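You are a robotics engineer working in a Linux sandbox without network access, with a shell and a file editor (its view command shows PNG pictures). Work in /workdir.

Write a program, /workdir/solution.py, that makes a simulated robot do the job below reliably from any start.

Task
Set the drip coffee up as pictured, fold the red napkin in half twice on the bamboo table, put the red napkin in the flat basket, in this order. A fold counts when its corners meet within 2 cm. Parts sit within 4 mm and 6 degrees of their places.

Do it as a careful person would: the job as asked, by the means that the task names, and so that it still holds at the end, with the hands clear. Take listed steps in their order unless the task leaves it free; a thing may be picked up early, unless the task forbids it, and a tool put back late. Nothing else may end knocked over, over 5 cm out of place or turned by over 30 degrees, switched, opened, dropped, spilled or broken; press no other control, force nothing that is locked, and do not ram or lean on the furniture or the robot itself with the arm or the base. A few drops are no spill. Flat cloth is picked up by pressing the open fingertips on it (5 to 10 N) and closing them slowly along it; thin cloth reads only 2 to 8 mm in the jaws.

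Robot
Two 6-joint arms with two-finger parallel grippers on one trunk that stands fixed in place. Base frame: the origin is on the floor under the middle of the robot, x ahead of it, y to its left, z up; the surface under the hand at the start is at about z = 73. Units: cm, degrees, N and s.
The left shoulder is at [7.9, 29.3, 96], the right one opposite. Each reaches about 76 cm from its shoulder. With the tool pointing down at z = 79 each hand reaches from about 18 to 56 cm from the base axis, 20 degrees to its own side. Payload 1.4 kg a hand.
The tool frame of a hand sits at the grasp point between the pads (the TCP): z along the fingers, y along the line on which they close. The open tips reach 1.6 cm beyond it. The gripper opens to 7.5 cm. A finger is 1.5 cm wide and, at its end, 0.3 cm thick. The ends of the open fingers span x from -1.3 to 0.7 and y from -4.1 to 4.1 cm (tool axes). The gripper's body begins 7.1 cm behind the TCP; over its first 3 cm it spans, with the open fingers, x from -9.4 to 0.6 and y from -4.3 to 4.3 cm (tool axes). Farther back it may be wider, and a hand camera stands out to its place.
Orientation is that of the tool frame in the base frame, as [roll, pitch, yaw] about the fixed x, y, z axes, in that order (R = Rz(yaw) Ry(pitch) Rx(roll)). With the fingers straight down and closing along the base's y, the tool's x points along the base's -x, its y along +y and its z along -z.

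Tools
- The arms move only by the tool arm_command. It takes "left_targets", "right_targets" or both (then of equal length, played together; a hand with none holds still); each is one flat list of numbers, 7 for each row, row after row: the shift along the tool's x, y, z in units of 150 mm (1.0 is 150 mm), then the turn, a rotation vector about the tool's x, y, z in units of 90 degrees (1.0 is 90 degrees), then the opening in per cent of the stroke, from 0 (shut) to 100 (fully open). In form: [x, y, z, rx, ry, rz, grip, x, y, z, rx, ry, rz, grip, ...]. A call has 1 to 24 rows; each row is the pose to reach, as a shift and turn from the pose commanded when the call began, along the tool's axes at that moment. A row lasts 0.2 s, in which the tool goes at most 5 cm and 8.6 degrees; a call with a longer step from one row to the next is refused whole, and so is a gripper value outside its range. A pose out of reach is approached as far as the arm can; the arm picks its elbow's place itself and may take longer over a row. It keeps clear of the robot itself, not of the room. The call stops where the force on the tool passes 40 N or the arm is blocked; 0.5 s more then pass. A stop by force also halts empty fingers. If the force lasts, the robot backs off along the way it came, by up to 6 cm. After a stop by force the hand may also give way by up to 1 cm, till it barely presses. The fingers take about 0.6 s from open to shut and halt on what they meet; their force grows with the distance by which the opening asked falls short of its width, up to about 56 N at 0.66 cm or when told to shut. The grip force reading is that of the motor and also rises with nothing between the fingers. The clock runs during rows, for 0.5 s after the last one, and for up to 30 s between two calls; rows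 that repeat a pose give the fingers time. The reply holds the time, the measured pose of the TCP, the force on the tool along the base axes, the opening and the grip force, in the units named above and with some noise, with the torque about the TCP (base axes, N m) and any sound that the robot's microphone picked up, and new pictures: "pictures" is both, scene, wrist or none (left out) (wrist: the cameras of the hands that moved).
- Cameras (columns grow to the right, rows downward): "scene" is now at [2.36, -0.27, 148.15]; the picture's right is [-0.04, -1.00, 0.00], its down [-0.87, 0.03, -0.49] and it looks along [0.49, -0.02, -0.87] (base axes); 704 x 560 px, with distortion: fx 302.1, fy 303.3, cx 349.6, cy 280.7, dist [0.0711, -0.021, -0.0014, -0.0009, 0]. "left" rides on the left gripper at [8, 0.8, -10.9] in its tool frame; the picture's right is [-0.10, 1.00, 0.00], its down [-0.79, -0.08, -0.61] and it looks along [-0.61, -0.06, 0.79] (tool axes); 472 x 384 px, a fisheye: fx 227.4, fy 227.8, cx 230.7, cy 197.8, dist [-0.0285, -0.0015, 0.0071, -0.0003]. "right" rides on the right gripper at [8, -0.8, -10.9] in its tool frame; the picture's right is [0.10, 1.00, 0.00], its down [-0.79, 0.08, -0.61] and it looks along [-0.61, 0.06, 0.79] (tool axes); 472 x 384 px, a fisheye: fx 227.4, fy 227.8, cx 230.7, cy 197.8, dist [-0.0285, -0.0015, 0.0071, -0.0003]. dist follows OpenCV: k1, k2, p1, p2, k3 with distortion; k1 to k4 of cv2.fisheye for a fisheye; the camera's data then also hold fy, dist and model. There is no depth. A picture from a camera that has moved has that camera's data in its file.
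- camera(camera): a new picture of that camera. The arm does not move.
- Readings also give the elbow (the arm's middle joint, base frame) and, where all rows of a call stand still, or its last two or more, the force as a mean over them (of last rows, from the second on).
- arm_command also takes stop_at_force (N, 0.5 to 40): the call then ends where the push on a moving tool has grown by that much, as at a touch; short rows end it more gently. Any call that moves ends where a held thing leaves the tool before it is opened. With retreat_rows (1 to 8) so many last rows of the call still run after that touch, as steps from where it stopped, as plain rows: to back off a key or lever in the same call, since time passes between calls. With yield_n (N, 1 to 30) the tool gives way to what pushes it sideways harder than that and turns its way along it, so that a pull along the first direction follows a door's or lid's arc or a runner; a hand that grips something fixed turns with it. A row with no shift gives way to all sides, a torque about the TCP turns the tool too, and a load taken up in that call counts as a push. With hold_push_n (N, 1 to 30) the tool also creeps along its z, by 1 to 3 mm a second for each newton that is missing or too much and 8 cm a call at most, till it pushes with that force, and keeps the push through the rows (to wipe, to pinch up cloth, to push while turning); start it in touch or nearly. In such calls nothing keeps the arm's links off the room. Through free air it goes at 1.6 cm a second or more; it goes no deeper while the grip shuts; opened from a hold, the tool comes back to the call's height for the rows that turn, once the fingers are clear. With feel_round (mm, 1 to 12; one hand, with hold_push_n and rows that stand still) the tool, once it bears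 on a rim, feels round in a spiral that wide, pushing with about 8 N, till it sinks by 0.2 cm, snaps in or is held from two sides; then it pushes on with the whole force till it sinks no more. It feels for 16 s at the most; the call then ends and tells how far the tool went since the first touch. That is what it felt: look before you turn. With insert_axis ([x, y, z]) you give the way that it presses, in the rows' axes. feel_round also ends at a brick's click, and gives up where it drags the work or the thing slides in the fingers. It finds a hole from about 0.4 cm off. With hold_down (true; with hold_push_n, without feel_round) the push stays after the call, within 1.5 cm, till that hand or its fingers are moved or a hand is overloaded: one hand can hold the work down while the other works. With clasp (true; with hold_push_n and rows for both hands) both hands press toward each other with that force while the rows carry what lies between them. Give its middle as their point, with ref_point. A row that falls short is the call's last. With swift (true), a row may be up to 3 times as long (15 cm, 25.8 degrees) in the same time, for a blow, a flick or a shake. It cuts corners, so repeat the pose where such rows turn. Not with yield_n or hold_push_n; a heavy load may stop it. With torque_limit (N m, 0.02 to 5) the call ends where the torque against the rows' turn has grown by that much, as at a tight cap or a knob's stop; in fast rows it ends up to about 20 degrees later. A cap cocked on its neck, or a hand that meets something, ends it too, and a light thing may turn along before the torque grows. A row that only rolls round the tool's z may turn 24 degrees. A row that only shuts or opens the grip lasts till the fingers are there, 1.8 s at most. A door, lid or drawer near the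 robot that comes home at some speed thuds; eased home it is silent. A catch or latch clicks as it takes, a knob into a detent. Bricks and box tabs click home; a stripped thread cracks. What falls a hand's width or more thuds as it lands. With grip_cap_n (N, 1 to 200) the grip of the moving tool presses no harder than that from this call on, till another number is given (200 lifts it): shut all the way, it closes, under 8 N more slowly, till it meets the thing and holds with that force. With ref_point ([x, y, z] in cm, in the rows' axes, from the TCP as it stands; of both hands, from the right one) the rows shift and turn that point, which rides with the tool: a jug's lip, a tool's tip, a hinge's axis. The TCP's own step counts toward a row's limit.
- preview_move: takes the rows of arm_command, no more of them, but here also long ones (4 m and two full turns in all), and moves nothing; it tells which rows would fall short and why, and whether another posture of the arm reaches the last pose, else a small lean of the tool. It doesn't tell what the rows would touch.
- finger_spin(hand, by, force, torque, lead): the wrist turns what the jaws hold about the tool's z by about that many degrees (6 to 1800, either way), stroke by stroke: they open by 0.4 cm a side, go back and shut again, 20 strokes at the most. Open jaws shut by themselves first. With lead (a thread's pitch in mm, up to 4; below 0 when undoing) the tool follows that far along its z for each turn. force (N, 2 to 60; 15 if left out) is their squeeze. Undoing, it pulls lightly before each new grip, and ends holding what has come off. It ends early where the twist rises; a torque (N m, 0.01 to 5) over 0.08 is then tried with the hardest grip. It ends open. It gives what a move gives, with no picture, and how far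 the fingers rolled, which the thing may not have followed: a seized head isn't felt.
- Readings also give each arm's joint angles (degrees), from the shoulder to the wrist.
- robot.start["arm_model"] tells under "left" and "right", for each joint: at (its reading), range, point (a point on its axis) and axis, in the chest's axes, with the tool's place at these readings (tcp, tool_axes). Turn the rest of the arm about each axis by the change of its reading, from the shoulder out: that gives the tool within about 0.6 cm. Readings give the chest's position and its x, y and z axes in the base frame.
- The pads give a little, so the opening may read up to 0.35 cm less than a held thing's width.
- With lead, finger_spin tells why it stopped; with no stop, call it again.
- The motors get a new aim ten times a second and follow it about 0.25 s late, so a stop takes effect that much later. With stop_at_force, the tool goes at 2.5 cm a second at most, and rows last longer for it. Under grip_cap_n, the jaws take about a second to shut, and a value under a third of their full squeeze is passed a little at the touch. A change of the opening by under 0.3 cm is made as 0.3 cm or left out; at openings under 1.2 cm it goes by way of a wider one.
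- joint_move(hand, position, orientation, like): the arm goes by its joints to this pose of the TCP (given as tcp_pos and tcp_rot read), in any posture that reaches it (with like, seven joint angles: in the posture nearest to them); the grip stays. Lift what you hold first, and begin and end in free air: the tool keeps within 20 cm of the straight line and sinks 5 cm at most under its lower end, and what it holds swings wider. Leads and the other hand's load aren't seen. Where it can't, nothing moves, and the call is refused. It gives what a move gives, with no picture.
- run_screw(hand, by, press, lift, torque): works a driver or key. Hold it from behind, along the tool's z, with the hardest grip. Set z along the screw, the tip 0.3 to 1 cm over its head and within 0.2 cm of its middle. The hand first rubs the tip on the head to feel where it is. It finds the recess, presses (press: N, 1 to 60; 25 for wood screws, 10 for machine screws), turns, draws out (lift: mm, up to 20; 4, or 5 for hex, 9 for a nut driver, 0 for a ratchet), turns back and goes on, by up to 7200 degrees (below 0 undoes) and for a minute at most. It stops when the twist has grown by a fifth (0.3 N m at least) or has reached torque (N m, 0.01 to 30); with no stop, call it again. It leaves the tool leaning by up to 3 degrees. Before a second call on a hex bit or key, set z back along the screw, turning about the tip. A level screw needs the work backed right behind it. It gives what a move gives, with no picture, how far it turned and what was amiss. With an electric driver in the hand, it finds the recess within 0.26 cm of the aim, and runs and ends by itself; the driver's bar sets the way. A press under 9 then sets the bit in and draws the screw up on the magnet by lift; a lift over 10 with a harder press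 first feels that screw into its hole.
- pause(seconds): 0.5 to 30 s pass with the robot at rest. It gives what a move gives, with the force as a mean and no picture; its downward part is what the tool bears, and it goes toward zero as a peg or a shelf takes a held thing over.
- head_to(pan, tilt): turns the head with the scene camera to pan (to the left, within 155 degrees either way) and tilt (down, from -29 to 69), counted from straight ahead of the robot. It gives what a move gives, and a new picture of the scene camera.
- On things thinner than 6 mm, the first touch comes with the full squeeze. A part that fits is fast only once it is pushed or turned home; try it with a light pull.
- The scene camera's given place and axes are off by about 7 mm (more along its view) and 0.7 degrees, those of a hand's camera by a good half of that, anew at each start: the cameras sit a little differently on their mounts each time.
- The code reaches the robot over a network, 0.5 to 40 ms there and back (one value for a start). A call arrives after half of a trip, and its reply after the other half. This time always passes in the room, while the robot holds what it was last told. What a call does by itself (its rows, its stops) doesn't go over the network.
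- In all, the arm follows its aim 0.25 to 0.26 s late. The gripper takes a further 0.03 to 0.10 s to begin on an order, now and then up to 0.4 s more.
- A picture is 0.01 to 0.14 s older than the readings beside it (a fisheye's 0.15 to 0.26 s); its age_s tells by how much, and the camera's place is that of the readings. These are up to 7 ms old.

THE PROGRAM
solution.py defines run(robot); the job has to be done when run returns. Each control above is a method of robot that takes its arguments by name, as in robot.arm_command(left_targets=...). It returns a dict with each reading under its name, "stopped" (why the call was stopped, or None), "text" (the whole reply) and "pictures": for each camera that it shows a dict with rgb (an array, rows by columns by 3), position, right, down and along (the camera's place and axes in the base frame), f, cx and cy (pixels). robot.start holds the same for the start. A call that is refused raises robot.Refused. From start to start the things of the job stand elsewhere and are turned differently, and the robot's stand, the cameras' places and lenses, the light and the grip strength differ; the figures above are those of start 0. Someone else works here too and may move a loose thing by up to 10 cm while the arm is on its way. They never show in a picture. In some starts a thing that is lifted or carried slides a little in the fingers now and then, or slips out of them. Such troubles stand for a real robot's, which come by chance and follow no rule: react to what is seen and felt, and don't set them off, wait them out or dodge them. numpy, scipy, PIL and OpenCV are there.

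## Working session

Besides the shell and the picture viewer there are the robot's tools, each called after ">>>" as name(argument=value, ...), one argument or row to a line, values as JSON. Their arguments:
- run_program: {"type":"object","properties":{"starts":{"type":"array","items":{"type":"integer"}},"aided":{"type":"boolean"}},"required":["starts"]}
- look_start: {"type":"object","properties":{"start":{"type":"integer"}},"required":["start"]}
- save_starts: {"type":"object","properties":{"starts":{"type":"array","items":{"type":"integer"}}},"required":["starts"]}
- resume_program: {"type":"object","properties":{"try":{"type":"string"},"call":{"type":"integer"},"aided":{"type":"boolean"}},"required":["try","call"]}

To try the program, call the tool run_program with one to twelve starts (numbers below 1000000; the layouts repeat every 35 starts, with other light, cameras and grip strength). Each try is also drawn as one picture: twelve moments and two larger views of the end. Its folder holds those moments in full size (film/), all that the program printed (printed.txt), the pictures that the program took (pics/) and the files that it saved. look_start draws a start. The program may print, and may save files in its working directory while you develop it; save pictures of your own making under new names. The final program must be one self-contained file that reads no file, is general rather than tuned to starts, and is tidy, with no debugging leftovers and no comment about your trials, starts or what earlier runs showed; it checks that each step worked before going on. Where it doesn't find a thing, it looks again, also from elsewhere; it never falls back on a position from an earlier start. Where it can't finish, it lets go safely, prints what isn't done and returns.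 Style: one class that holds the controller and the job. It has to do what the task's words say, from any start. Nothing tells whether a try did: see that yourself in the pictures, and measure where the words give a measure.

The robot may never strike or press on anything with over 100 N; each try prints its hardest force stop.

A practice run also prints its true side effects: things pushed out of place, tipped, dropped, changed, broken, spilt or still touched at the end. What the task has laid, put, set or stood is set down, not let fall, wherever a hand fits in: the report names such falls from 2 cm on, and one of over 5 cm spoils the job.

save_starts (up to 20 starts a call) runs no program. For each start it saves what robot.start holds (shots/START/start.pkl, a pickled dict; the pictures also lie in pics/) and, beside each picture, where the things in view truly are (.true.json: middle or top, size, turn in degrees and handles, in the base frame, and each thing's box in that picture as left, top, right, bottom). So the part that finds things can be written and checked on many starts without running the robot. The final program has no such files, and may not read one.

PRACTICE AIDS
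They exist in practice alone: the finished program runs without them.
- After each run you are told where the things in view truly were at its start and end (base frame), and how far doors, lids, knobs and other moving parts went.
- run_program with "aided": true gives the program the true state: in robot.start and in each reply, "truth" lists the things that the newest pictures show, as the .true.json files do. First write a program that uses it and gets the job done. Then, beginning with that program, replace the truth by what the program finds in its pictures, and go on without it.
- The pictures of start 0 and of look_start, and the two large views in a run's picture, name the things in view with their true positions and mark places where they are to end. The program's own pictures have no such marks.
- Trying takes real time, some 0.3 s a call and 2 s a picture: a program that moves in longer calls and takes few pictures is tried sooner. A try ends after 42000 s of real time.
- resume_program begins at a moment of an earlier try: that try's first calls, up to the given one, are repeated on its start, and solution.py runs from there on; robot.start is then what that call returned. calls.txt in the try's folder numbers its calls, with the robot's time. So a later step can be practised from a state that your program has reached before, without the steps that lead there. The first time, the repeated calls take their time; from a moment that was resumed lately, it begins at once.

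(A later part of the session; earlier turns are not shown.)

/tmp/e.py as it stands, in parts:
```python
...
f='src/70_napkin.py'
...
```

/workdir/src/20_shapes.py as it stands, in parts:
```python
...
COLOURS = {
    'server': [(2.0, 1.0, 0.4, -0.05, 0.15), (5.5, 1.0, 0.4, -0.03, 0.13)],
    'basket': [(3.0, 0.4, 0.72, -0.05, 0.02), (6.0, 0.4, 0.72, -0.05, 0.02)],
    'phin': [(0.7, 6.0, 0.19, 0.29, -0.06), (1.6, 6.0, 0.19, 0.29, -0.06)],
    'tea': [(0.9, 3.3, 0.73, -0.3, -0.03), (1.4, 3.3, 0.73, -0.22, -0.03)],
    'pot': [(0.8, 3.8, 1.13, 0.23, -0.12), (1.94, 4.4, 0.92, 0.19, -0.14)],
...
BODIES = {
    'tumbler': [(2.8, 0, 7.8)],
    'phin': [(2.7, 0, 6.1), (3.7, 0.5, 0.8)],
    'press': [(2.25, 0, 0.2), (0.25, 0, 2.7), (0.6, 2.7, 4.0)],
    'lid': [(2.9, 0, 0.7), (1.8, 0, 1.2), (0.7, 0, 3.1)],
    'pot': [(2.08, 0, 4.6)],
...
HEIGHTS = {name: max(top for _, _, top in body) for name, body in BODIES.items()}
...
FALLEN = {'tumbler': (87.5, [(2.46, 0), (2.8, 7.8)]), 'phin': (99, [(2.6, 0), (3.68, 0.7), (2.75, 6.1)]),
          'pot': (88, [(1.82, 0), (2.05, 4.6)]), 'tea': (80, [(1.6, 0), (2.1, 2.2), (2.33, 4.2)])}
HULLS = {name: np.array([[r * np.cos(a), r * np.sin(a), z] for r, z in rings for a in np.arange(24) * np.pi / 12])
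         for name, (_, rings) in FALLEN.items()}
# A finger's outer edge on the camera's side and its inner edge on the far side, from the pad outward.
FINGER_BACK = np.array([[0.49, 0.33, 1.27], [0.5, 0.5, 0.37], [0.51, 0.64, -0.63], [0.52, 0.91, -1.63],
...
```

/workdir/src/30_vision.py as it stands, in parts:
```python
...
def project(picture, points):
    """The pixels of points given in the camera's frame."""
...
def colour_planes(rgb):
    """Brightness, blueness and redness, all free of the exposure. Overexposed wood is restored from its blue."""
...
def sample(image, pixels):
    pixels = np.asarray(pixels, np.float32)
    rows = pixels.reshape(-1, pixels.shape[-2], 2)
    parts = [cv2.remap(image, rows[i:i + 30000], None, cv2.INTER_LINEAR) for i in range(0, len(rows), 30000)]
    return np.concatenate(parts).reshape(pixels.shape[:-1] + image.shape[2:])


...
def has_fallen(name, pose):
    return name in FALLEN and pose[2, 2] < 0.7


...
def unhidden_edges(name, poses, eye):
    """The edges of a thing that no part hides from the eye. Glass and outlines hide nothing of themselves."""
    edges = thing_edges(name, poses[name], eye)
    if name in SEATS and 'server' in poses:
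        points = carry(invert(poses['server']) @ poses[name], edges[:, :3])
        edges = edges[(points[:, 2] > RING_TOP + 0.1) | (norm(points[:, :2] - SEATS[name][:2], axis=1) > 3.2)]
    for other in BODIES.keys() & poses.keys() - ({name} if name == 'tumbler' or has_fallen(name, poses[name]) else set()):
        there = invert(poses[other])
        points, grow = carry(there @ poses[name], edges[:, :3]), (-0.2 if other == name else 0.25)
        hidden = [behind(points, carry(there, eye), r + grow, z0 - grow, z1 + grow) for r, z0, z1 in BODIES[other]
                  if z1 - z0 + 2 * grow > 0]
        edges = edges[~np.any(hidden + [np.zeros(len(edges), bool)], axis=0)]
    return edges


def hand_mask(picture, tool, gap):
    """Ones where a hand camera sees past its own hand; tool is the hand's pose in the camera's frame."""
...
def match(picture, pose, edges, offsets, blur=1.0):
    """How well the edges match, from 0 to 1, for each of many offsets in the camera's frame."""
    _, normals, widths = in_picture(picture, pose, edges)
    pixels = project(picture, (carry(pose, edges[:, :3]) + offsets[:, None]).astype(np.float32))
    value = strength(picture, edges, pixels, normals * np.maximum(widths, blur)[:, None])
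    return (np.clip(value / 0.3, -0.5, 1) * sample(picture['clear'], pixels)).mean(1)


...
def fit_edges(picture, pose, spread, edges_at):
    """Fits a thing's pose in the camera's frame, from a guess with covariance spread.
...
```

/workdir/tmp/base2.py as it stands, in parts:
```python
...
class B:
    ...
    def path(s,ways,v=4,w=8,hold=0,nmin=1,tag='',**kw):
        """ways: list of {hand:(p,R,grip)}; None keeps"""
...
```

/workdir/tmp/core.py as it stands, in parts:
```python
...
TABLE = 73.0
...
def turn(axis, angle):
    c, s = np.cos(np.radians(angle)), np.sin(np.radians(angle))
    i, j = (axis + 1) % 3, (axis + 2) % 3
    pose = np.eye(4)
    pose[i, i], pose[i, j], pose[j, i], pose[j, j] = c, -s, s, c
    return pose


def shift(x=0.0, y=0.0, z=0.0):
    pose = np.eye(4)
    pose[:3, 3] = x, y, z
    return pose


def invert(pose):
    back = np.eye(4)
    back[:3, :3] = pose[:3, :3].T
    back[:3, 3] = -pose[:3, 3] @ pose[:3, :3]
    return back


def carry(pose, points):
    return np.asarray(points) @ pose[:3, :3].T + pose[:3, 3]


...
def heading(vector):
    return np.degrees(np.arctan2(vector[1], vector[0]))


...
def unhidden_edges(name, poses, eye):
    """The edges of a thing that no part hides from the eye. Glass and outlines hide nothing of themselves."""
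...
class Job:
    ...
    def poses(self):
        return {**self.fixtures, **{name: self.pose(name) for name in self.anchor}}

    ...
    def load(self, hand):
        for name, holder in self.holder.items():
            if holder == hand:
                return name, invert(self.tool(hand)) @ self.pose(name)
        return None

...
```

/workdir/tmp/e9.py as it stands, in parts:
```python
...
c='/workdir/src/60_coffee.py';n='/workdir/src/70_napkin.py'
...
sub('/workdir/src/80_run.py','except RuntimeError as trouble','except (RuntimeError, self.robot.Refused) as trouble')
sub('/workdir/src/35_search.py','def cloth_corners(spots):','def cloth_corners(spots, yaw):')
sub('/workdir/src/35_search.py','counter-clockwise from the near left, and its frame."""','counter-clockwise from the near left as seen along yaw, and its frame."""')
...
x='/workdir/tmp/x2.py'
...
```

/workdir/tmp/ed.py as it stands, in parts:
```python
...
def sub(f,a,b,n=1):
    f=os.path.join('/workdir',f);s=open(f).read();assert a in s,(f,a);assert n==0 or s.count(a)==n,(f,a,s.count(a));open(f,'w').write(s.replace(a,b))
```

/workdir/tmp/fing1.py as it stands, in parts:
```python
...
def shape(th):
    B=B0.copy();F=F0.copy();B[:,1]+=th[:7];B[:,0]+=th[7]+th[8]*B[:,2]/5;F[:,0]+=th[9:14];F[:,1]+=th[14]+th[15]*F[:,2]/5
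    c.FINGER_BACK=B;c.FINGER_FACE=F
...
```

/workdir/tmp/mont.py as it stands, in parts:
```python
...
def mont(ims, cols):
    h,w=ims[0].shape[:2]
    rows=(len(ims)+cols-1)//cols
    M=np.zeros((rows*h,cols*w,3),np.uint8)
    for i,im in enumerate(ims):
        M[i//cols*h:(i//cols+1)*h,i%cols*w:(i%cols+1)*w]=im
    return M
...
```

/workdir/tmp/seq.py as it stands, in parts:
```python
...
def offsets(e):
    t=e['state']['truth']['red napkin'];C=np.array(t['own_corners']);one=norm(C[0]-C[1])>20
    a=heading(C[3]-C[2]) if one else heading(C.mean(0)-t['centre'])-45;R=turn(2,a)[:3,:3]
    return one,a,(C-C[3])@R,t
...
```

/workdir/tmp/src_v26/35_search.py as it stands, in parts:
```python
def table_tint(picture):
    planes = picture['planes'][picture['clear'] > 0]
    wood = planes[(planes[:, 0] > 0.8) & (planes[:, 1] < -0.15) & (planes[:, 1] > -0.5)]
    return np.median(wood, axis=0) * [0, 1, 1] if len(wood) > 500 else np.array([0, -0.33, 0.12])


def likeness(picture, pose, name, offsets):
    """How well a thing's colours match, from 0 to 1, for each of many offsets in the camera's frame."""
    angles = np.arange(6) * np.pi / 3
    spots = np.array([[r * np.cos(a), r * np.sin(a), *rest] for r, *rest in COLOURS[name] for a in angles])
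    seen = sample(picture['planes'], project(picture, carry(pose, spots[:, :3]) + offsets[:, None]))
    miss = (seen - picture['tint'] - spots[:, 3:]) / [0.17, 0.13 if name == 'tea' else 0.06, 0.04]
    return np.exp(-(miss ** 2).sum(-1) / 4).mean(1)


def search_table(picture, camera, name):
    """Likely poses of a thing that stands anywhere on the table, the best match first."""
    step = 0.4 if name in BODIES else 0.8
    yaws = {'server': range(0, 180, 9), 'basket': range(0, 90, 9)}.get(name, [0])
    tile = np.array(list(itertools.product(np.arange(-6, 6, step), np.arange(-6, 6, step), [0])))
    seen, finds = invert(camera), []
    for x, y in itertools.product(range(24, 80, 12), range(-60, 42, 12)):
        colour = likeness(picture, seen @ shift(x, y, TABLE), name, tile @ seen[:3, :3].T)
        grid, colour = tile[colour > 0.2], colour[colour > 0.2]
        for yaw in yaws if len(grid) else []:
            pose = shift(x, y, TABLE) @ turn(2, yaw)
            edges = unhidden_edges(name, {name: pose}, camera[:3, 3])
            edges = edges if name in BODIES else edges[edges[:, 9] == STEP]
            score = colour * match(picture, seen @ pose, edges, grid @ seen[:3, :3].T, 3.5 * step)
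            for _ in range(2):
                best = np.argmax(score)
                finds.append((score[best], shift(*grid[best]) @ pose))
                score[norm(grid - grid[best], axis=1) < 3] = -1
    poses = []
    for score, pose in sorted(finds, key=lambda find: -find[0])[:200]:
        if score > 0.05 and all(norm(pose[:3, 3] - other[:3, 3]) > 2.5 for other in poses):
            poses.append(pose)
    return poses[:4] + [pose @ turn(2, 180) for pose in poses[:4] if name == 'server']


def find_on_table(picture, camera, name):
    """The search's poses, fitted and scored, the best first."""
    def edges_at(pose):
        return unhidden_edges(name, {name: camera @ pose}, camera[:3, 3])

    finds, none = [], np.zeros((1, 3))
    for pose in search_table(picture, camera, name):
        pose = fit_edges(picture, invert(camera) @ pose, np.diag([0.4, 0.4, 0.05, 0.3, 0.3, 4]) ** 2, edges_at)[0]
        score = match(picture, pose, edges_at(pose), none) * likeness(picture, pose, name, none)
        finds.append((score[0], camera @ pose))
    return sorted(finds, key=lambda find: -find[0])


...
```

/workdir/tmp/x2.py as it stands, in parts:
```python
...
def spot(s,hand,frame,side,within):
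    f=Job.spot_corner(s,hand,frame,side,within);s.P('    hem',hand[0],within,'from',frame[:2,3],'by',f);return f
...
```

```bash
cd /workdir; cat tmp/ed.py tmp/seq.py | head -60; python3 - <<'EOF'
import sys,pickle
sys.path.insert(0,'/workdir/tmp')
S=pickle.load(open('/workdir/tmp/fallen.pkl','rb'))
for s in S: print(s[0],s[1],s[2],s[3],s[6].get('centre'),s[6].get('tilt'),s[6].get('turn'),list(s[6]))
EOF
```

```text
import os
def sub(f,a,b,n=1):
    f=os.path.join('/workdir',f);s=open(f).read();assert a in s,(f,a);assert n==0 or s.count(a)==n,(f,a,s.count(a));open(f,'w').write(s.replace(a,b))
# seq.py RUN [tags]: napkin offsets (relative to corner 3, packet frame) at the end of each phase
from rp import *
def phases(L):
    S=[];last=''
    for e in L:
        t=e['state']['truth'].get('red napkin');w=e['where']
        if not t or t['lies_open']>.9: continue
        if 'survey' in w: tag={'first_fold':'F1','second_fold':'F2','square_up':'SQ','swivel':'SW','draw_into_basket':'END'}.get(last)
        else:
            last=next((n for n in('first_fold','second_fold','square_up','swivel','draw_into_basket') if n in w),last);tag=None
            if last=='second_fold': tag='opn'+e['cam'][0] if w.endswith('open_toward') else 'pre' if w.endswith('smooth>touch') else 'pin'+e['cam'][0] if w.endswith('pinch>rise') else None
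            elif last=='square_up': tag='sqp' if w.endswith('pinch>rise') else 'sqo' if w.endswith('square_up>rise') or w.endswith('open_toward') else None
            elif last=='draw_into_basket': tag='cap' if w.endswith('pinch>rise') else 'cal' if w.endswith('basket>lead') else None
        if not tag: continue
        if S and S[-1][0]==tag: S.pop()
        S.append((tag,e))
    return S
def offsets(e):
    t=e['state']['truth']['red napkin'];C=np.array(t['own_corners']);one=norm(C[0]-C[1])>20
    a=heading(C[3]-C[2]) if one else heading(C.mean(0)-t['centre'])-45;R=turn(2,a)[:3,:3]
    return one,a,(C-C[3])@R,t
if __name__=='__main__':
  for d in sorted(glob.glob('/workdir/runs/'+sys.argv[1]+'*')):
    L=load(d.split('/')[-1]);o=open(d+'/out.txt').read();k=d.split('start')[-1];print(k,o.split('\n')[0][:70],[l[3:50] for l in o.split('\n') if l[:2]=='>>'][:8])
    for tag,e in phases(L):
        if len(sys.argv)>2 and tag not in sys.argv[2:]: continue
        one,a,C,t=offsets(e);f=lambda v:'%4.1f,%4.1f,%4.1f'%tuple(v)
        if one: print('   %-4s#%d a%3.0f 0-3 %s | 1-2 %s'%(tag,e['i'],a,f(C[0]),f(C[1]-C[2])))
        else: print('   %-4s#%d a%3.0f c0 %s | c1 %s | c2 %s MAX %.1f xy %.1f'%(tag,e['i'],a,f(C[0]),f(C[1]),f(C[2]),norm(C[:,None]-C,axis=2).max(),norm(C[:,None,:2]-C[:,:2],axis=2).max()))
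053_start1236 tumbler 6 scene [49.8, 5.1, 75.6] 87 None ['name', 'centre', 'size', 'yaw', 'tilt', 'foot_top_z']
053_start1236 tumbler 7 scene [49.8, 5.1, 75.6] 87 None ['name', 'centre', 'size', 'yaw', 'tilt', 'foot_top_z']
053_start1236 tumbler 8 scene [49.8, 5.1, 75.6] 87 None ['name', 'centre', 'size', 'yaw', 'tilt', 'foot_top_z']
053_start1236 tumbler 9 right [49.8, 5.1, 75.6] 87 None ['name', 'centre', 'size', 'yaw', 'tilt', 'foot_top_z']
053_start1236 tumbler 10 right [49.8, 5.1, 75.6] 87 None ['name', 'centre', 'size', 'yaw', 'tilt', 'foot_top_z']
053_start1236 tumbler 11 right [49.8, 5.1, 75.6] 87 None ['name', 'centre', 'size', 'yaw', 'tilt', 'foot_top_z']
053_start1236 tumbler 12 right [49.8, 5.1, 75.6] 87 None ['name', 'centre', 'size', 'yaw', 'tilt', 'foot_top_z']
053_start1236 tumbler 13 right [49.8, 5.1, 75.6] 87 None ['name', 'centre', 'size', 'yaw', 'tilt', 'foot_top_z']
053_start1236 tumbler 14 right [49.8, 5.1, 75.6] 87 None ['name', 'centre', 'size', 'yaw', 'tilt', 'foot_top_z']
053_start1236 tumbler 15 scene [49.8, 5.1, 75.6] 87 None ['name', 'centre', 'size', 'yaw', 'tilt', 'foot_top_z']
053_start1236 tumbler 16 scene [49.8, 5.1, 75.6] 87 None ['name', 'centre', 'size', 'yaw', 'tilt', 'foot_top_z']
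053_start1236 tumbler 17 scene [49.8, 5.1, 75.6] 87 None ['name', 'centre', 'size', 'yaw', 'tilt', 'foot_top_z']
053_start1236 tumbler 18 right [49.8, 5.1, 75.6] 87 None ['name', 'centre', 'size', 'yaw', 'tilt', 'foot_top_z']
053_start1236 tumbler 19 right [49.8, 5.1, 75.6] 87 None ['name', 'centre', 'size', 'yaw', 'tilt', 'foot_top_z']
053_start1238 tea 108 scene [40.5, -4.7, 75.1] 180 None ['name', 'centre', 'size', 'yaw', 'tilt', 'foot_top_z']
053_start1238 tea 109 scene [40.5, -4.7, 75.1] 180 None ['name', 'centre', 'size', 'yaw', 'tilt', 'foot_top_z']
053_start1238 tea 110 scene [40.5, -4.7, 75.1] 180 None ['name', 'centre', 'size', 'yaw', 'tilt', 'foot_top_z']
053_start1238 tea 111 right [40.5, -4.7, 75.1] 180 None ['name', 'centre', 'size', 'yaw', 'tilt', 'foot_top_z']
053_start1238 tea 112 right [40.5, -4.7, 75.1] 180 None ['name', 'centre', 'size', 'yaw', 'tilt', 'foot_top_z']
053_start1238 tea 113 right [40.5, -4.7, 75.1] 180 None ['name', 'centre', 'size', 'yaw', 'tilt', 'foot_top_z']
053_start1238 tea 114 right [40.5, -4.7, 75.1] 180 None ['name', 'centre', 'size', 'yaw', 'tilt', 'foot_top_z']
053_start1238 tea 115 right [40.5, -4.7, 75.1] 180 None ['name', 'centre', 'size', 'yaw', 'tilt', 'foot_top_z']
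053_start1238 tea 116 right [40.5, -4.7, 75.1] 180 None ['name', 'centre', 'size', 'yaw', 'tilt', 'foot_top_z']
053_start1238 tea 117 scene [40.5, -4.7, 75.1] 180 None ['name', 'centre', 'size', 'yaw', 'tilt', 'foot_top_z']
053_start1238 tea 118 scene [40.5, -4.7, 75.1] 180 None ['name', 'centre', 'size', 'yaw', 'tilt', 'foot_top_z']
053_start1238 tea 119 scene [40.5, -4.7, 75.1] 180 None ['name', 'centre', 'size', 'yaw', 'tilt', 'foot_top_z']
053_start1238 tea 120 right [40.5, -4.7, 75.1] 180 None ['name', 'centre', 'size', 'yaw', 'tilt', 'foot_top_z']
053_start1238 tea 121 right [40.5, -4.7, 75.1] 180 None ['name', 'centre', 'size', 'yaw', 'tilt', 'foot_top_z']
035_start667 pot 60 scene [39.5, -17.2, 75.1] 89 None ['name', 'centre', 'size', 'yaw', 'tilt', 'foot_top_z']
035_start667 pot 61 right [39.5, -17.2, 75.1] 89 None ['name', 'centre', 'size', 'yaw', 'tilt', 'foot_top_z']
035_start667 pot 62 scene [39.5, -17.2, 75.1] 89 None ['name', 'centre', 'size', 'yaw', 'tilt', 'foot_top_z']
035_start667 pot 63 right [39.5, -17.2, 75.1] 89 None ['name', 'centre', 'size', 'yaw', 'tilt', 'foot_top_z']
035_start667 pot 64 scene [39.5, -17.2, 75.1] 89 None ['name', 'centre', 'size', 'yaw', 'tilt', 'foot_top_z']
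035_start667 pot 65 right [39.5, -17.2, 75.1] 89 None ['name', 'centre', 'size', 'yaw', 'tilt', 'foot_top_z']
035_start667 pot 66 scene [39.5, -17.2, 75.1] 89 None ['name', 'centre', 'size', 'yaw', 'tilt', 'foot_top_z']
035_start667 pot 67 right [39.5, -17.2, 75.1] 89 None ['name', 'centre', 'size', 'yaw', 'tilt', 'foot_top_z']
035_start667 pot 68 scene [39.5, -17.2, 75.1] 89 None ['name', 'centre', 'size', 'yaw', 'tilt', 'foot_top_z']
035_start667 pot 69 right [39.5, -17.2, 75.1] 89 None ['name', 'centre', 'size', 'yaw', 'tilt', 'foot_top_z']
014_start44 phin 18 scene [41.7, -29.8, 76.2] 99 None ['name', 'centre', 'size', 'yaw', 'tilt', 'foot_top_z']
014_start44 phin 20 scene [41.7, -29.8, 76.2] 99 None ['name', 'centre', 'size', 'yaw', 'tilt', 'foot_top_z']
014_start44 phin 21 scene [41.7, -29.8, 76.2] 99 None ['name', 'centre', 'size', 'yaw', 'tilt', 'foot_top_z']
014_start44 phin 22 scene [41.7, -29.8, 76.2] 99 None ['name', 'centre', 'size', 'yaw', 'tilt', 'foot_top_z']
014_start44 phin 23 scene [41.7, -29.8, 76.2] 99 None ['name', 'centre', 'size', 'yaw', 'tilt', 'foot_top_z']
014_start44 phin 24 scene [41.7, -29.8, 76.2] 99 None ['name', 'centre', 'size', 'yaw', 'tilt', 'foot_top_z']
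014_start44 phin 25 scene [41.7, -29.8, 76.2] 99 None ['name', 'centre', 'size', 'yaw', 'tilt', 'foot_top_z']
014_start44 phin 26 scene [41.7, -29.8, 76.2] 99 None ['name', 'centre', 'size', 'yaw', 'tilt', 'foot_top_z']
014_start44 phin 27 scene [41.7, -29.8, 76.2] 99 None ['name', 'centre', 'size', 'yaw', 'tilt', 'foot_top_z']
014_start44 phin 28 scene [41.7, -29.8, 76.2] 99 None ['name', 'centre', 'size', 'yaw', 'tilt', 'foot_top_z']
```

```bash
cd /workdir; cp -r src tmp/src_v27; python3 - <<'EOF'
import sys; sys.path.insert(0,'tmp')
from ed import sub
sub('src/20_shapes.py','''# A finger's outer edge''','''# The brightness, blueness and redness of a fallen part's wall.
WALL_COLOURS = {'tumbler': (1.0, 0.25, -0.12), 'phin': (0.7, 0.34, -0.11), 'pot': (0.9, 0.31, -0.24),
                'tea': (1.1, 0.25, -0.08)}
# A finger's outer edge''')
sub('src/30_vision.py','''    for other in BODIES.keys() & poses.keys() - ({name} if name == 'tumbler' or has_fallen(name, poses[name]) else set()):
''','''    clear = {name} if name == 'tumbler' or has_fallen(name, poses[name]) else set()
    for other in BODIES.keys() & poses.keys() - clear:
''')
sub('src/35_search.py','''    angles = np.arange(6) * np.pi / 3
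    spots = np.array([[r * np.cos(a), r * np.sin(a), *rest] for r, *rest in COLOURS[name] for a in angles])
    seen = sample(picture['planes'], project(picture, carry(pose, spots[:, :3]) + offsets[:, None]))
    miss = (seen - picture['tint'] - spots[:, 3:]) / [0.17, 0.13 if name == 'tea' else 0.06, 0.04]
    return np.exp(-(miss ** 2).sum(-1) / 4).mean(1)
''','''    rings, spread = COLOURS[name], [0.17, 0.13 if name == 'tea' else 0.06, 0.04]
    if fallen:
        rings, spread = [(1.2, share * HEIGHTS[name], *WALL_COLOURS[name]) for share in (0.4, 0.6)], [0.3, 0.08, 0.04]
    spots = np.array([[r * np.cos(a), r * np.sin(a), *rest] for r, *rest in rings for a in np.arange(6) * np.pi / 3])
    seen = sample(picture['planes'], project(picture, carry(pose, spots[:, :3]) + offsets[:, None]))
    return np.exp(-(((seen - picture['tint'] - spots[:, 3:]) / spread) ** 2).sum(-1) / 4).mean(1)


def resting(name, spot, yaw, tilt):
    """The pose of a part that touches the table at a tilt toward yaw, with its middle over a spot."""
    pose = turn(2, yaw) @ turn(1, tilt) @ shift(z=-HEIGHTS[name] / 2)
    return shift(*spot[:2], TABLE - carry(pose, HULLS[name])[:, 2].min()) @ pose


def table_doubt(pose, slide, angle, sink=0.02, lean=0.1):
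    """The standard deviations, in its own axes, of a thing that may slide and turn on the table."""
    up = abs(pose[2, :3])
    return np.concatenate([slide * (1 - up) + sink * up, angle * up + lean * (1 - up)])
''')
sub('src/35_search.py','def likeness(picture, pose, name, offsets):','def likeness(picture, pose, name, offsets, fallen):')
sub('src/35_search.py','''def search_table(picture, camera, name):
    """Likely poses of a thing that stands anywhere on the table, the best match first."""
    step = 0.4 if name in BODIES else 0.8
    yaws = {'server': range(0, 180, 9), 'basket': range(0, 90, 9)}.get(name, [0])
''','''def search_table(picture, camera, name, fallen):
    """Likely poses of a thing that stands, or has fallen over, anywhere on the table; the best match first."""
    step = 0.4 if name in BODIES else 0.8
    yaws = {'server': range(0, 180, 9), 'basket': range(0, 90, 9)}.get(name, [0])
    stances = [shift(z=TABLE) @ turn(2, yaw) for yaw in yaws]
    if fallen:
        stances = [resting(name, [0, 0], yaw, FALLEN[name][0] if yaw else 180) for yaw in range(0, 361, 15)]
''')
sub('src/35_search.py','''        colour = likeness(picture, seen @ shift(x, y, TABLE), name, tile @ seen[:3, :3].T)
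        grid, colour = tile[colour > 0.2], colour[colour > 0.2]
        for yaw in yaws if len(grid) else []:
            pose = shift(x, y, TABLE) @ turn(2, yaw)
''','''        colour = likeness(picture, seen @ shift(x, y) @ stances[0], name, tile @ seen[:3, :3].T, fallen)
        grid, colour = tile[colour > 0.2], colour[colour > 0.2]
        for pose in shift(x, y) @ stances if len(grid) else []:
''')
sub('src/35_search.py','''def find_on_table(picture, camera, name):''','''def find_on_table(picture, camera, name, fallen=False):''')
sub('src/35_search.py','''    for pose in search_table(picture, camera, name):
        pose = fit_edges(picture, invert(camera) @ pose, np.diag([0.4, 0.4, 0.05, 0.3, 0.3, 4]) ** 2, edges_at)[0]
        score = match(picture, pose, edges_at(pose), none) * likeness(picture, pose, name, none)
''','''    for pose in search_table(picture, camera, name, fallen):
        pose = fit_edges(picture, invert(camera) @ pose, np.diag(table_doubt(pose, 0.4, 4, 0.05, 0.3)) ** 2, edges_at)[0]
        score = match(picture, pose, edges_at(pose), none) * likeness(picture, pose, name, none, fallen)
''')
EOF
./build.sh; cd tmp; cat > k3.py <<'EOF'
from rp import *
import time
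S=pickle.load(open('fallen.pkl','rb'));done=set()
def prep(p,cam,eye,gap,mount):
    p=dict(p,planes=colour_planes(p['rgb']))
    p['clear']=np.ones(p['planes'].shape[:2],'f4') if cam=='scene' else hand_mask(p,invert(mount),gap)
    p['tint']=table_tint(p);return p
def line(F,name,t):
    return ' '.join('%.2f(t%.0f y%.0f d%.1f)'%(s,np.degrees(np.arccos(np.clip(P[2,2],-1,1))),heading(P[:2,2]),norm(carry(P,[0,0,HEIGHTS[name]/2])[:2]-t['centre'][:2])) for s,P in F[:3])
if __name__=='__main__':
  n={}
  for r,name,i,cam,p,eye,t,gap,mount in S:
    n[r,cam]=n.get((r,cam),0)+1
    if n[r,cam]>(3 if cam=='scene' else 4): continue
    p=prep(p,cam,eye,gap,mount);t0=time.time()
    A=find_on_table(p,eye,name);t1=time.time();B=find_on_table(p,eye,name,True)
    print(r[-5:],name,i,cam[0],'yaw',t['yaw'],'UP',line(A[:2],name,t),'| FALLEN',line(B,name,t),'%.1fs'%(time.time()-t1))
EOF
python3 k3.py
```

```text
t1236 tumbler 6 s yaw -53.0 UP 0.17(t0 y95 d1.4) 0.16(t0 y10 d28.4) | FALLEN 0.85(t87 y-136 d1.2) 0.77(t88 y42 d0.7) 0.58(t87 y-90 d1.7) 1.5s
t1236 tumbler 7 s yaw -53.0 UP 0.17(t0 y-134 d28.1) 0.15(t0 y-60 d0.7) | FALLEN 0.85(t87 y-136 d1.2) 0.78(t88 y48 d0.7) 0.60(t88 y-91 d1.3) 1.6s
t1236 tumbler 8 s yaw -53.0 UP 0.17(t0 y-34 d28.5) 0.13(t0 y68 d0.9) | FALLEN 0.84(t87 y-135 d1.0) 0.78(t87 y42 d0.7) 0.61(t87 y-90 d0.8) 1.4s
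t1236 tumbler 9 r yaw -53.0 UP 0.11(t0 y65 d2.5) 0.11(t0 y-7 d60.2) | FALLEN 0.47(t87 y45 d1.0) 0.40(t87 y-119 d1.8) 0.35(t88 y28 d21.3) 1.9s
t1236 tumbler 10 r yaw -53.0 UP 0.11(t0 y-66 d39.0) 0.10(t0 y111 d27.4) | FALLEN 0.43(t88 y12 d52.3) 0.42(t88 y-165 d52.5) 0.41(t87 y119 d54.5) 1.2s
t1236 tumbler 11 r yaw -53.0 UP 0.12(t0 y59 d0.5) 0.09(t0 y123 d40.2) | FALLEN 0.68(t88 y45 d1.0) 0.63(t88 y-136 d1.5) 0.51(t88 y-109 d1.0) 0.9s
t1236 tumbler 12 r yaw -53.0 UP 0.14(t0 y-92 d26.6) 0.11(t0 y26 d1.3) | FALLEN 0.56(t87 y-135 d1.5) 0.49(t88 y44 d1.3) 0.41(t87 y33 d23.2) 1.2s
t1238 tea 108 s yaw -175.0 UP 0.05(t0 y-76 d21.4) 0.05(t0 y-78 d17.3) | FALLEN 0.77(t80 y-62 d1.8) 0.75(t80 y15 d1.6) 0.74(t180 y88 d1.3) 1.5s
t1238 tea 109 s yaw -175.0 UP 0.06(t0 y-102 d17.0) 0.04(t0 y-175 d37.3) | FALLEN 0.75(t80 y-15 d1.7) 0.73(t180 y69 d1.3) 0.71(t80 y-88 d1.6) 1.8s
t1238 tea 110 s yaw -175.0 UP 0.05(t0 y65 d19.3) 0.05(t0 y94 d22.5) | FALLEN 0.86(t80 y0 d2.0) 0.77(t80 y60 d1.4) 0.76(t180 y-152 d1.2) 1.6s
t1238 tea 111 r yaw -175.0 UP  | FALLEN 0.91(t180 y34 d0.3) 0.89(t80 y-122 d0.3) 0.86(t80 y61 d1.0) 1.8s
t1238 tea 112 r yaw -175.0 UP  | FALLEN 0.36(t80 y-166 d43.8) 0.35(t80 y16 d43.4) 0.32(t80 y-93 d42.4) 1.2s
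t1238 tea 113 r yaw -175.0 UP  | FALLEN 0.72(t180 y155 d1.8) 0.69(t80 y-13 d2.1) 0.65(t80 y-164 d1.7) 0.8s
t1238 tea 114 r yaw -175.0 UP  | FALLEN 0.85(t180 y47 d0.7) 0.83(t80 y-105 d0.7) 0.80(t80 y75 d1.1) 1.9s
rt667 pot 60 s yaw -87.0 UP 0.12(t0 y123 d0.6) 0.10(t0 y31 d39.2) | FALLEN 0.90(t88 y168 d0.4) 0.90(t88 y11 d0.3) 0.86(t180 y-130 d0.6) 0.2s
rt667 pot 61 r yaw -87.0 UP 0.22(t0 y7 d39.6) 0.14(t0 y-31 d26.2) | FALLEN 0.68(t88 y-4 d0.4) 0.63(t88 y-165 d2.5) 0.50(t88 y-27 d2.2) 0.4s
rt667 pot 62 s yaw -87.0 UP 0.11(t0 y161 d0.6) 0.10(t0 y58 d39.1) | FALLEN 0.89(t88 y10 d0.2) 0.89(t88 y-180 d0.4) 0.85(t180 y-100 d0.6) 0.2s
rt667 pot 63 r yaw -87.0 UP 0.21(t0 y5 d39.5) 0.16(t0 y-21 d38.6) | FALLEN 0.68(t88 y1 d0.3) 0.68(t88 y-167 d0.6) 0.45(t88 y33 d2.3) 0.5s
rt667 pot 64 s yaw -87.0 UP 0.11(t0 y11 d0.7) 0.10(t0 y65 d39.0) | FALLEN 0.90(t88 y169 d0.4) 0.90(t88 y11 d0.3) 0.86(t180 y-111 d0.6) 0.2s
rt667 pot 65 r yaw -87.0 UP 0.23(t0 y19 d39.6) 0.14(t0 y32 d38.6) | FALLEN 0.69(t88 y-1 d0.5) 0.67(t88 y-167 d0.7) 0.61(t88 y-5 d2.3) 0.4s
rt667 pot 67 r yaw -87.0 UP 0.22(t0 y-5 d39.6) 0.14(t0 y159 d26.0) | FALLEN 0.70(t88 y-0 d0.4) 0.65(t88 y179 d0.4) 0.60(t88 y-166 d2.5) 0.4s
art44 phin 18 s yaw 171.0 UP 0.31(t0 y-88 d36.0) 0.18(t0 y-39 d30.1) | FALLEN 0.61(t99 y72 d0.5) 0.60(t99 y28 d2.3) 0.58(t99 y-105 d0.4) 0.9s
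art44 phin 20 s yaw 171.0 UP 0.17(t0 y-94 d27.6) 0.09(t0 y32 d36.1) | FALLEN 0.63(t99 y-105 d1.0) 0.60(t99 y72 d0.6) 0.59(t99 y30 d2.5) 0.9s
art44 phin 21 s yaw 171.0 UP 0.22(t0 y-143 d34.3) 0.07(t0 y-9 d31.8) | FALLEN 0.65(t99 y-108 d1.0) 0.63(t99 y30 d2.6) 0.62(t99 y77 d0.7) 0.8s
```

```bash
cd /workdir/tmp; cat > k4.py <<'EOF'
from k3 import *
ims=[]
for r,name,i,cam,p,eye,t,gap,mount in S:
    if (name,i) not in (('tumbler',6),('tumbler',9),('tumbler',11),('tumbler',12),('tea',108),('tea',111),('tea',114),('pot',60),('pot',61),('pot',67),('phin',18),('phin',21)): continue
    p=prep(p,cam,eye,gap,mount)
    def edges_at(pose): return unhidden_edges(name,{name:eye@pose},eye[:3,3])
    R=[]
    for yaw in range(0,361,15):
        P=resting(name,t['centre'],yaw,FALLEN[name][0] if yaw else 180)
        Q,sh,_=fit_edges(p,invert(eye)@P,np.diag(table_doubt(P,1,4,.3,.5))**2,edges_at)
        R.append((sh,match(p,Q,edges_at(Q),np.zeros((1,3)))[0],eye@Q))
    R.sort(key=lambda x:-x[0])
    print(name,i,cam[0],'true',t['yaw']+90,' '.join('%.2f/%.2f(t%.0f y%.0f)'%(a,b,np.degrees(np.arccos(np.clip(P[2,2],-1,1))),heading(P[:2,2])) for a,b,P in R[:6]))
    Q=invert(eye)@R[0][2];u=project(p,carry(Q,edges_at(Q)[:,:3]));c=u.mean(0);h=int(np.ptp(u,axis=0).max()*.8);sc=170/h
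    M=np.array([[sc,0,170-sc*c[0]],[0,sc,170-sc*c[1]]]);im=cv2.warpAffine(p['rgb'][...,::-1],M,(340,340),flags=cv2.INTER_CUBIC)
    for q in u@M[:,:2].T+M[:,2]: cv2.circle(im,tuple(int(v) for v in q),1,(0,0,255),-1)
    cv2.putText(im,'%s %d'%(name,i),(5,20),0,.6,(0,255,255),2);ims.append(im)
cv2.imwrite('a.png',mont(ims,4))
EOF
python3 k4.py
```

```text
tumbler 6 s true 37.0 0.62/0.86(t88 y-136) 0.53/0.76(t87 y88) 0.47/0.57(t88 y133) 0.47/0.59(t88 y-176) 0.45/0.67(t87 y57) 0.45/0.53(t87 y-79)
tumbler 9 r true 37.0 0.53/0.67(t88 y-145) 0.47/0.67(t87 y-135) 0.40/0.57(t87 y89) 0.40/0.43(t87 y-48) 0.38/0.64(t88 y42) 0.38/0.44(t87 y101)
tumbler 11 r true 37.0 0.60/0.69(t88 y-146) 0.50/0.72(t88 y-136) 0.45/0.75(t88 y44) 0.40/0.46(t87 y-3) 0.38/0.62(t88 y33) 0.38/0.53(t88 y89)
tumbler 12 r true 37.0 0.50/0.66(t88 y-146) 0.42/0.52(t87 y-89) 0.40/0.47(t88 y88) 0.35/0.55(t88 y58) 0.33/0.69(t87 y34) 0.33/0.70(t88 y-134)
tea 108 s true -85.0 1.00/1.00(t180 y103) 0.68/0.99(t80 y165) 0.68/1.00(t80 y179) 0.55/0.94(t80 y30) 0.53/0.93(t80 y17) 0.50/0.96(t80 y-168)
tea 111 r true -85.0 0.88/1.00(t180 y64) 0.70/1.00(t80 y-122) 0.68/1.00(t80 y-133) 0.60/0.83(t80 y33) 0.57/0.82(t80 y74) 0.57/0.90(t80 y-111)
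tea 114 r true -85.0 1.00/1.00(t180 y44) 0.85/1.00(t80 y-105) 0.72/1.00(t80 y-96) 0.60/0.96(t80 y-116) 0.53/0.81(t80 y61) 0.50/0.76(t80 y102)
pot 60 s true 3.0 0.85/1.00(t88 y4) 0.80/1.00(t88 y178) 0.75/1.00(t88 y10) 0.72/1.00(t88 y-169) 0.57/1.00(t88 y168) 0.55/0.99(t88 y-12)
pot 61 r true 3.0 0.75/0.91(t88 y1) 0.65/0.84(t88 y-169) 0.50/0.75(t88 y-8) 0.47/0.48(t88 y47) 0.42/0.85(t88 y-178) 0.42/0.50(t88 y-94)
pot 67 r true 3.0 0.70/0.91(t88 y-1) 0.65/0.84(t88 y-168) 0.57/0.81(t88 y-6) 0.53/0.78(t88 y179) 0.45/0.79(t88 y12) 0.42/0.68(t88 y171)
phin 18 s true 261.0 0.55/0.62(t99 y72) 0.45/0.58(t99 y62) 0.42/0.55(t99 y123) 0.40/0.62(t99 y87) 0.38/0.66(t99 y-165) 0.38/0.57(t99 y-89)
phin 21 s true 261.0 0.42/0.64(t99 y-165) 0.42/0.53(t99 y-18) 0.35/0.54(t99 y62) 0.35/0.58(t99 y121) 0.35/0.49(t99 y-26) 0.33/0.61(t99 y45)
```

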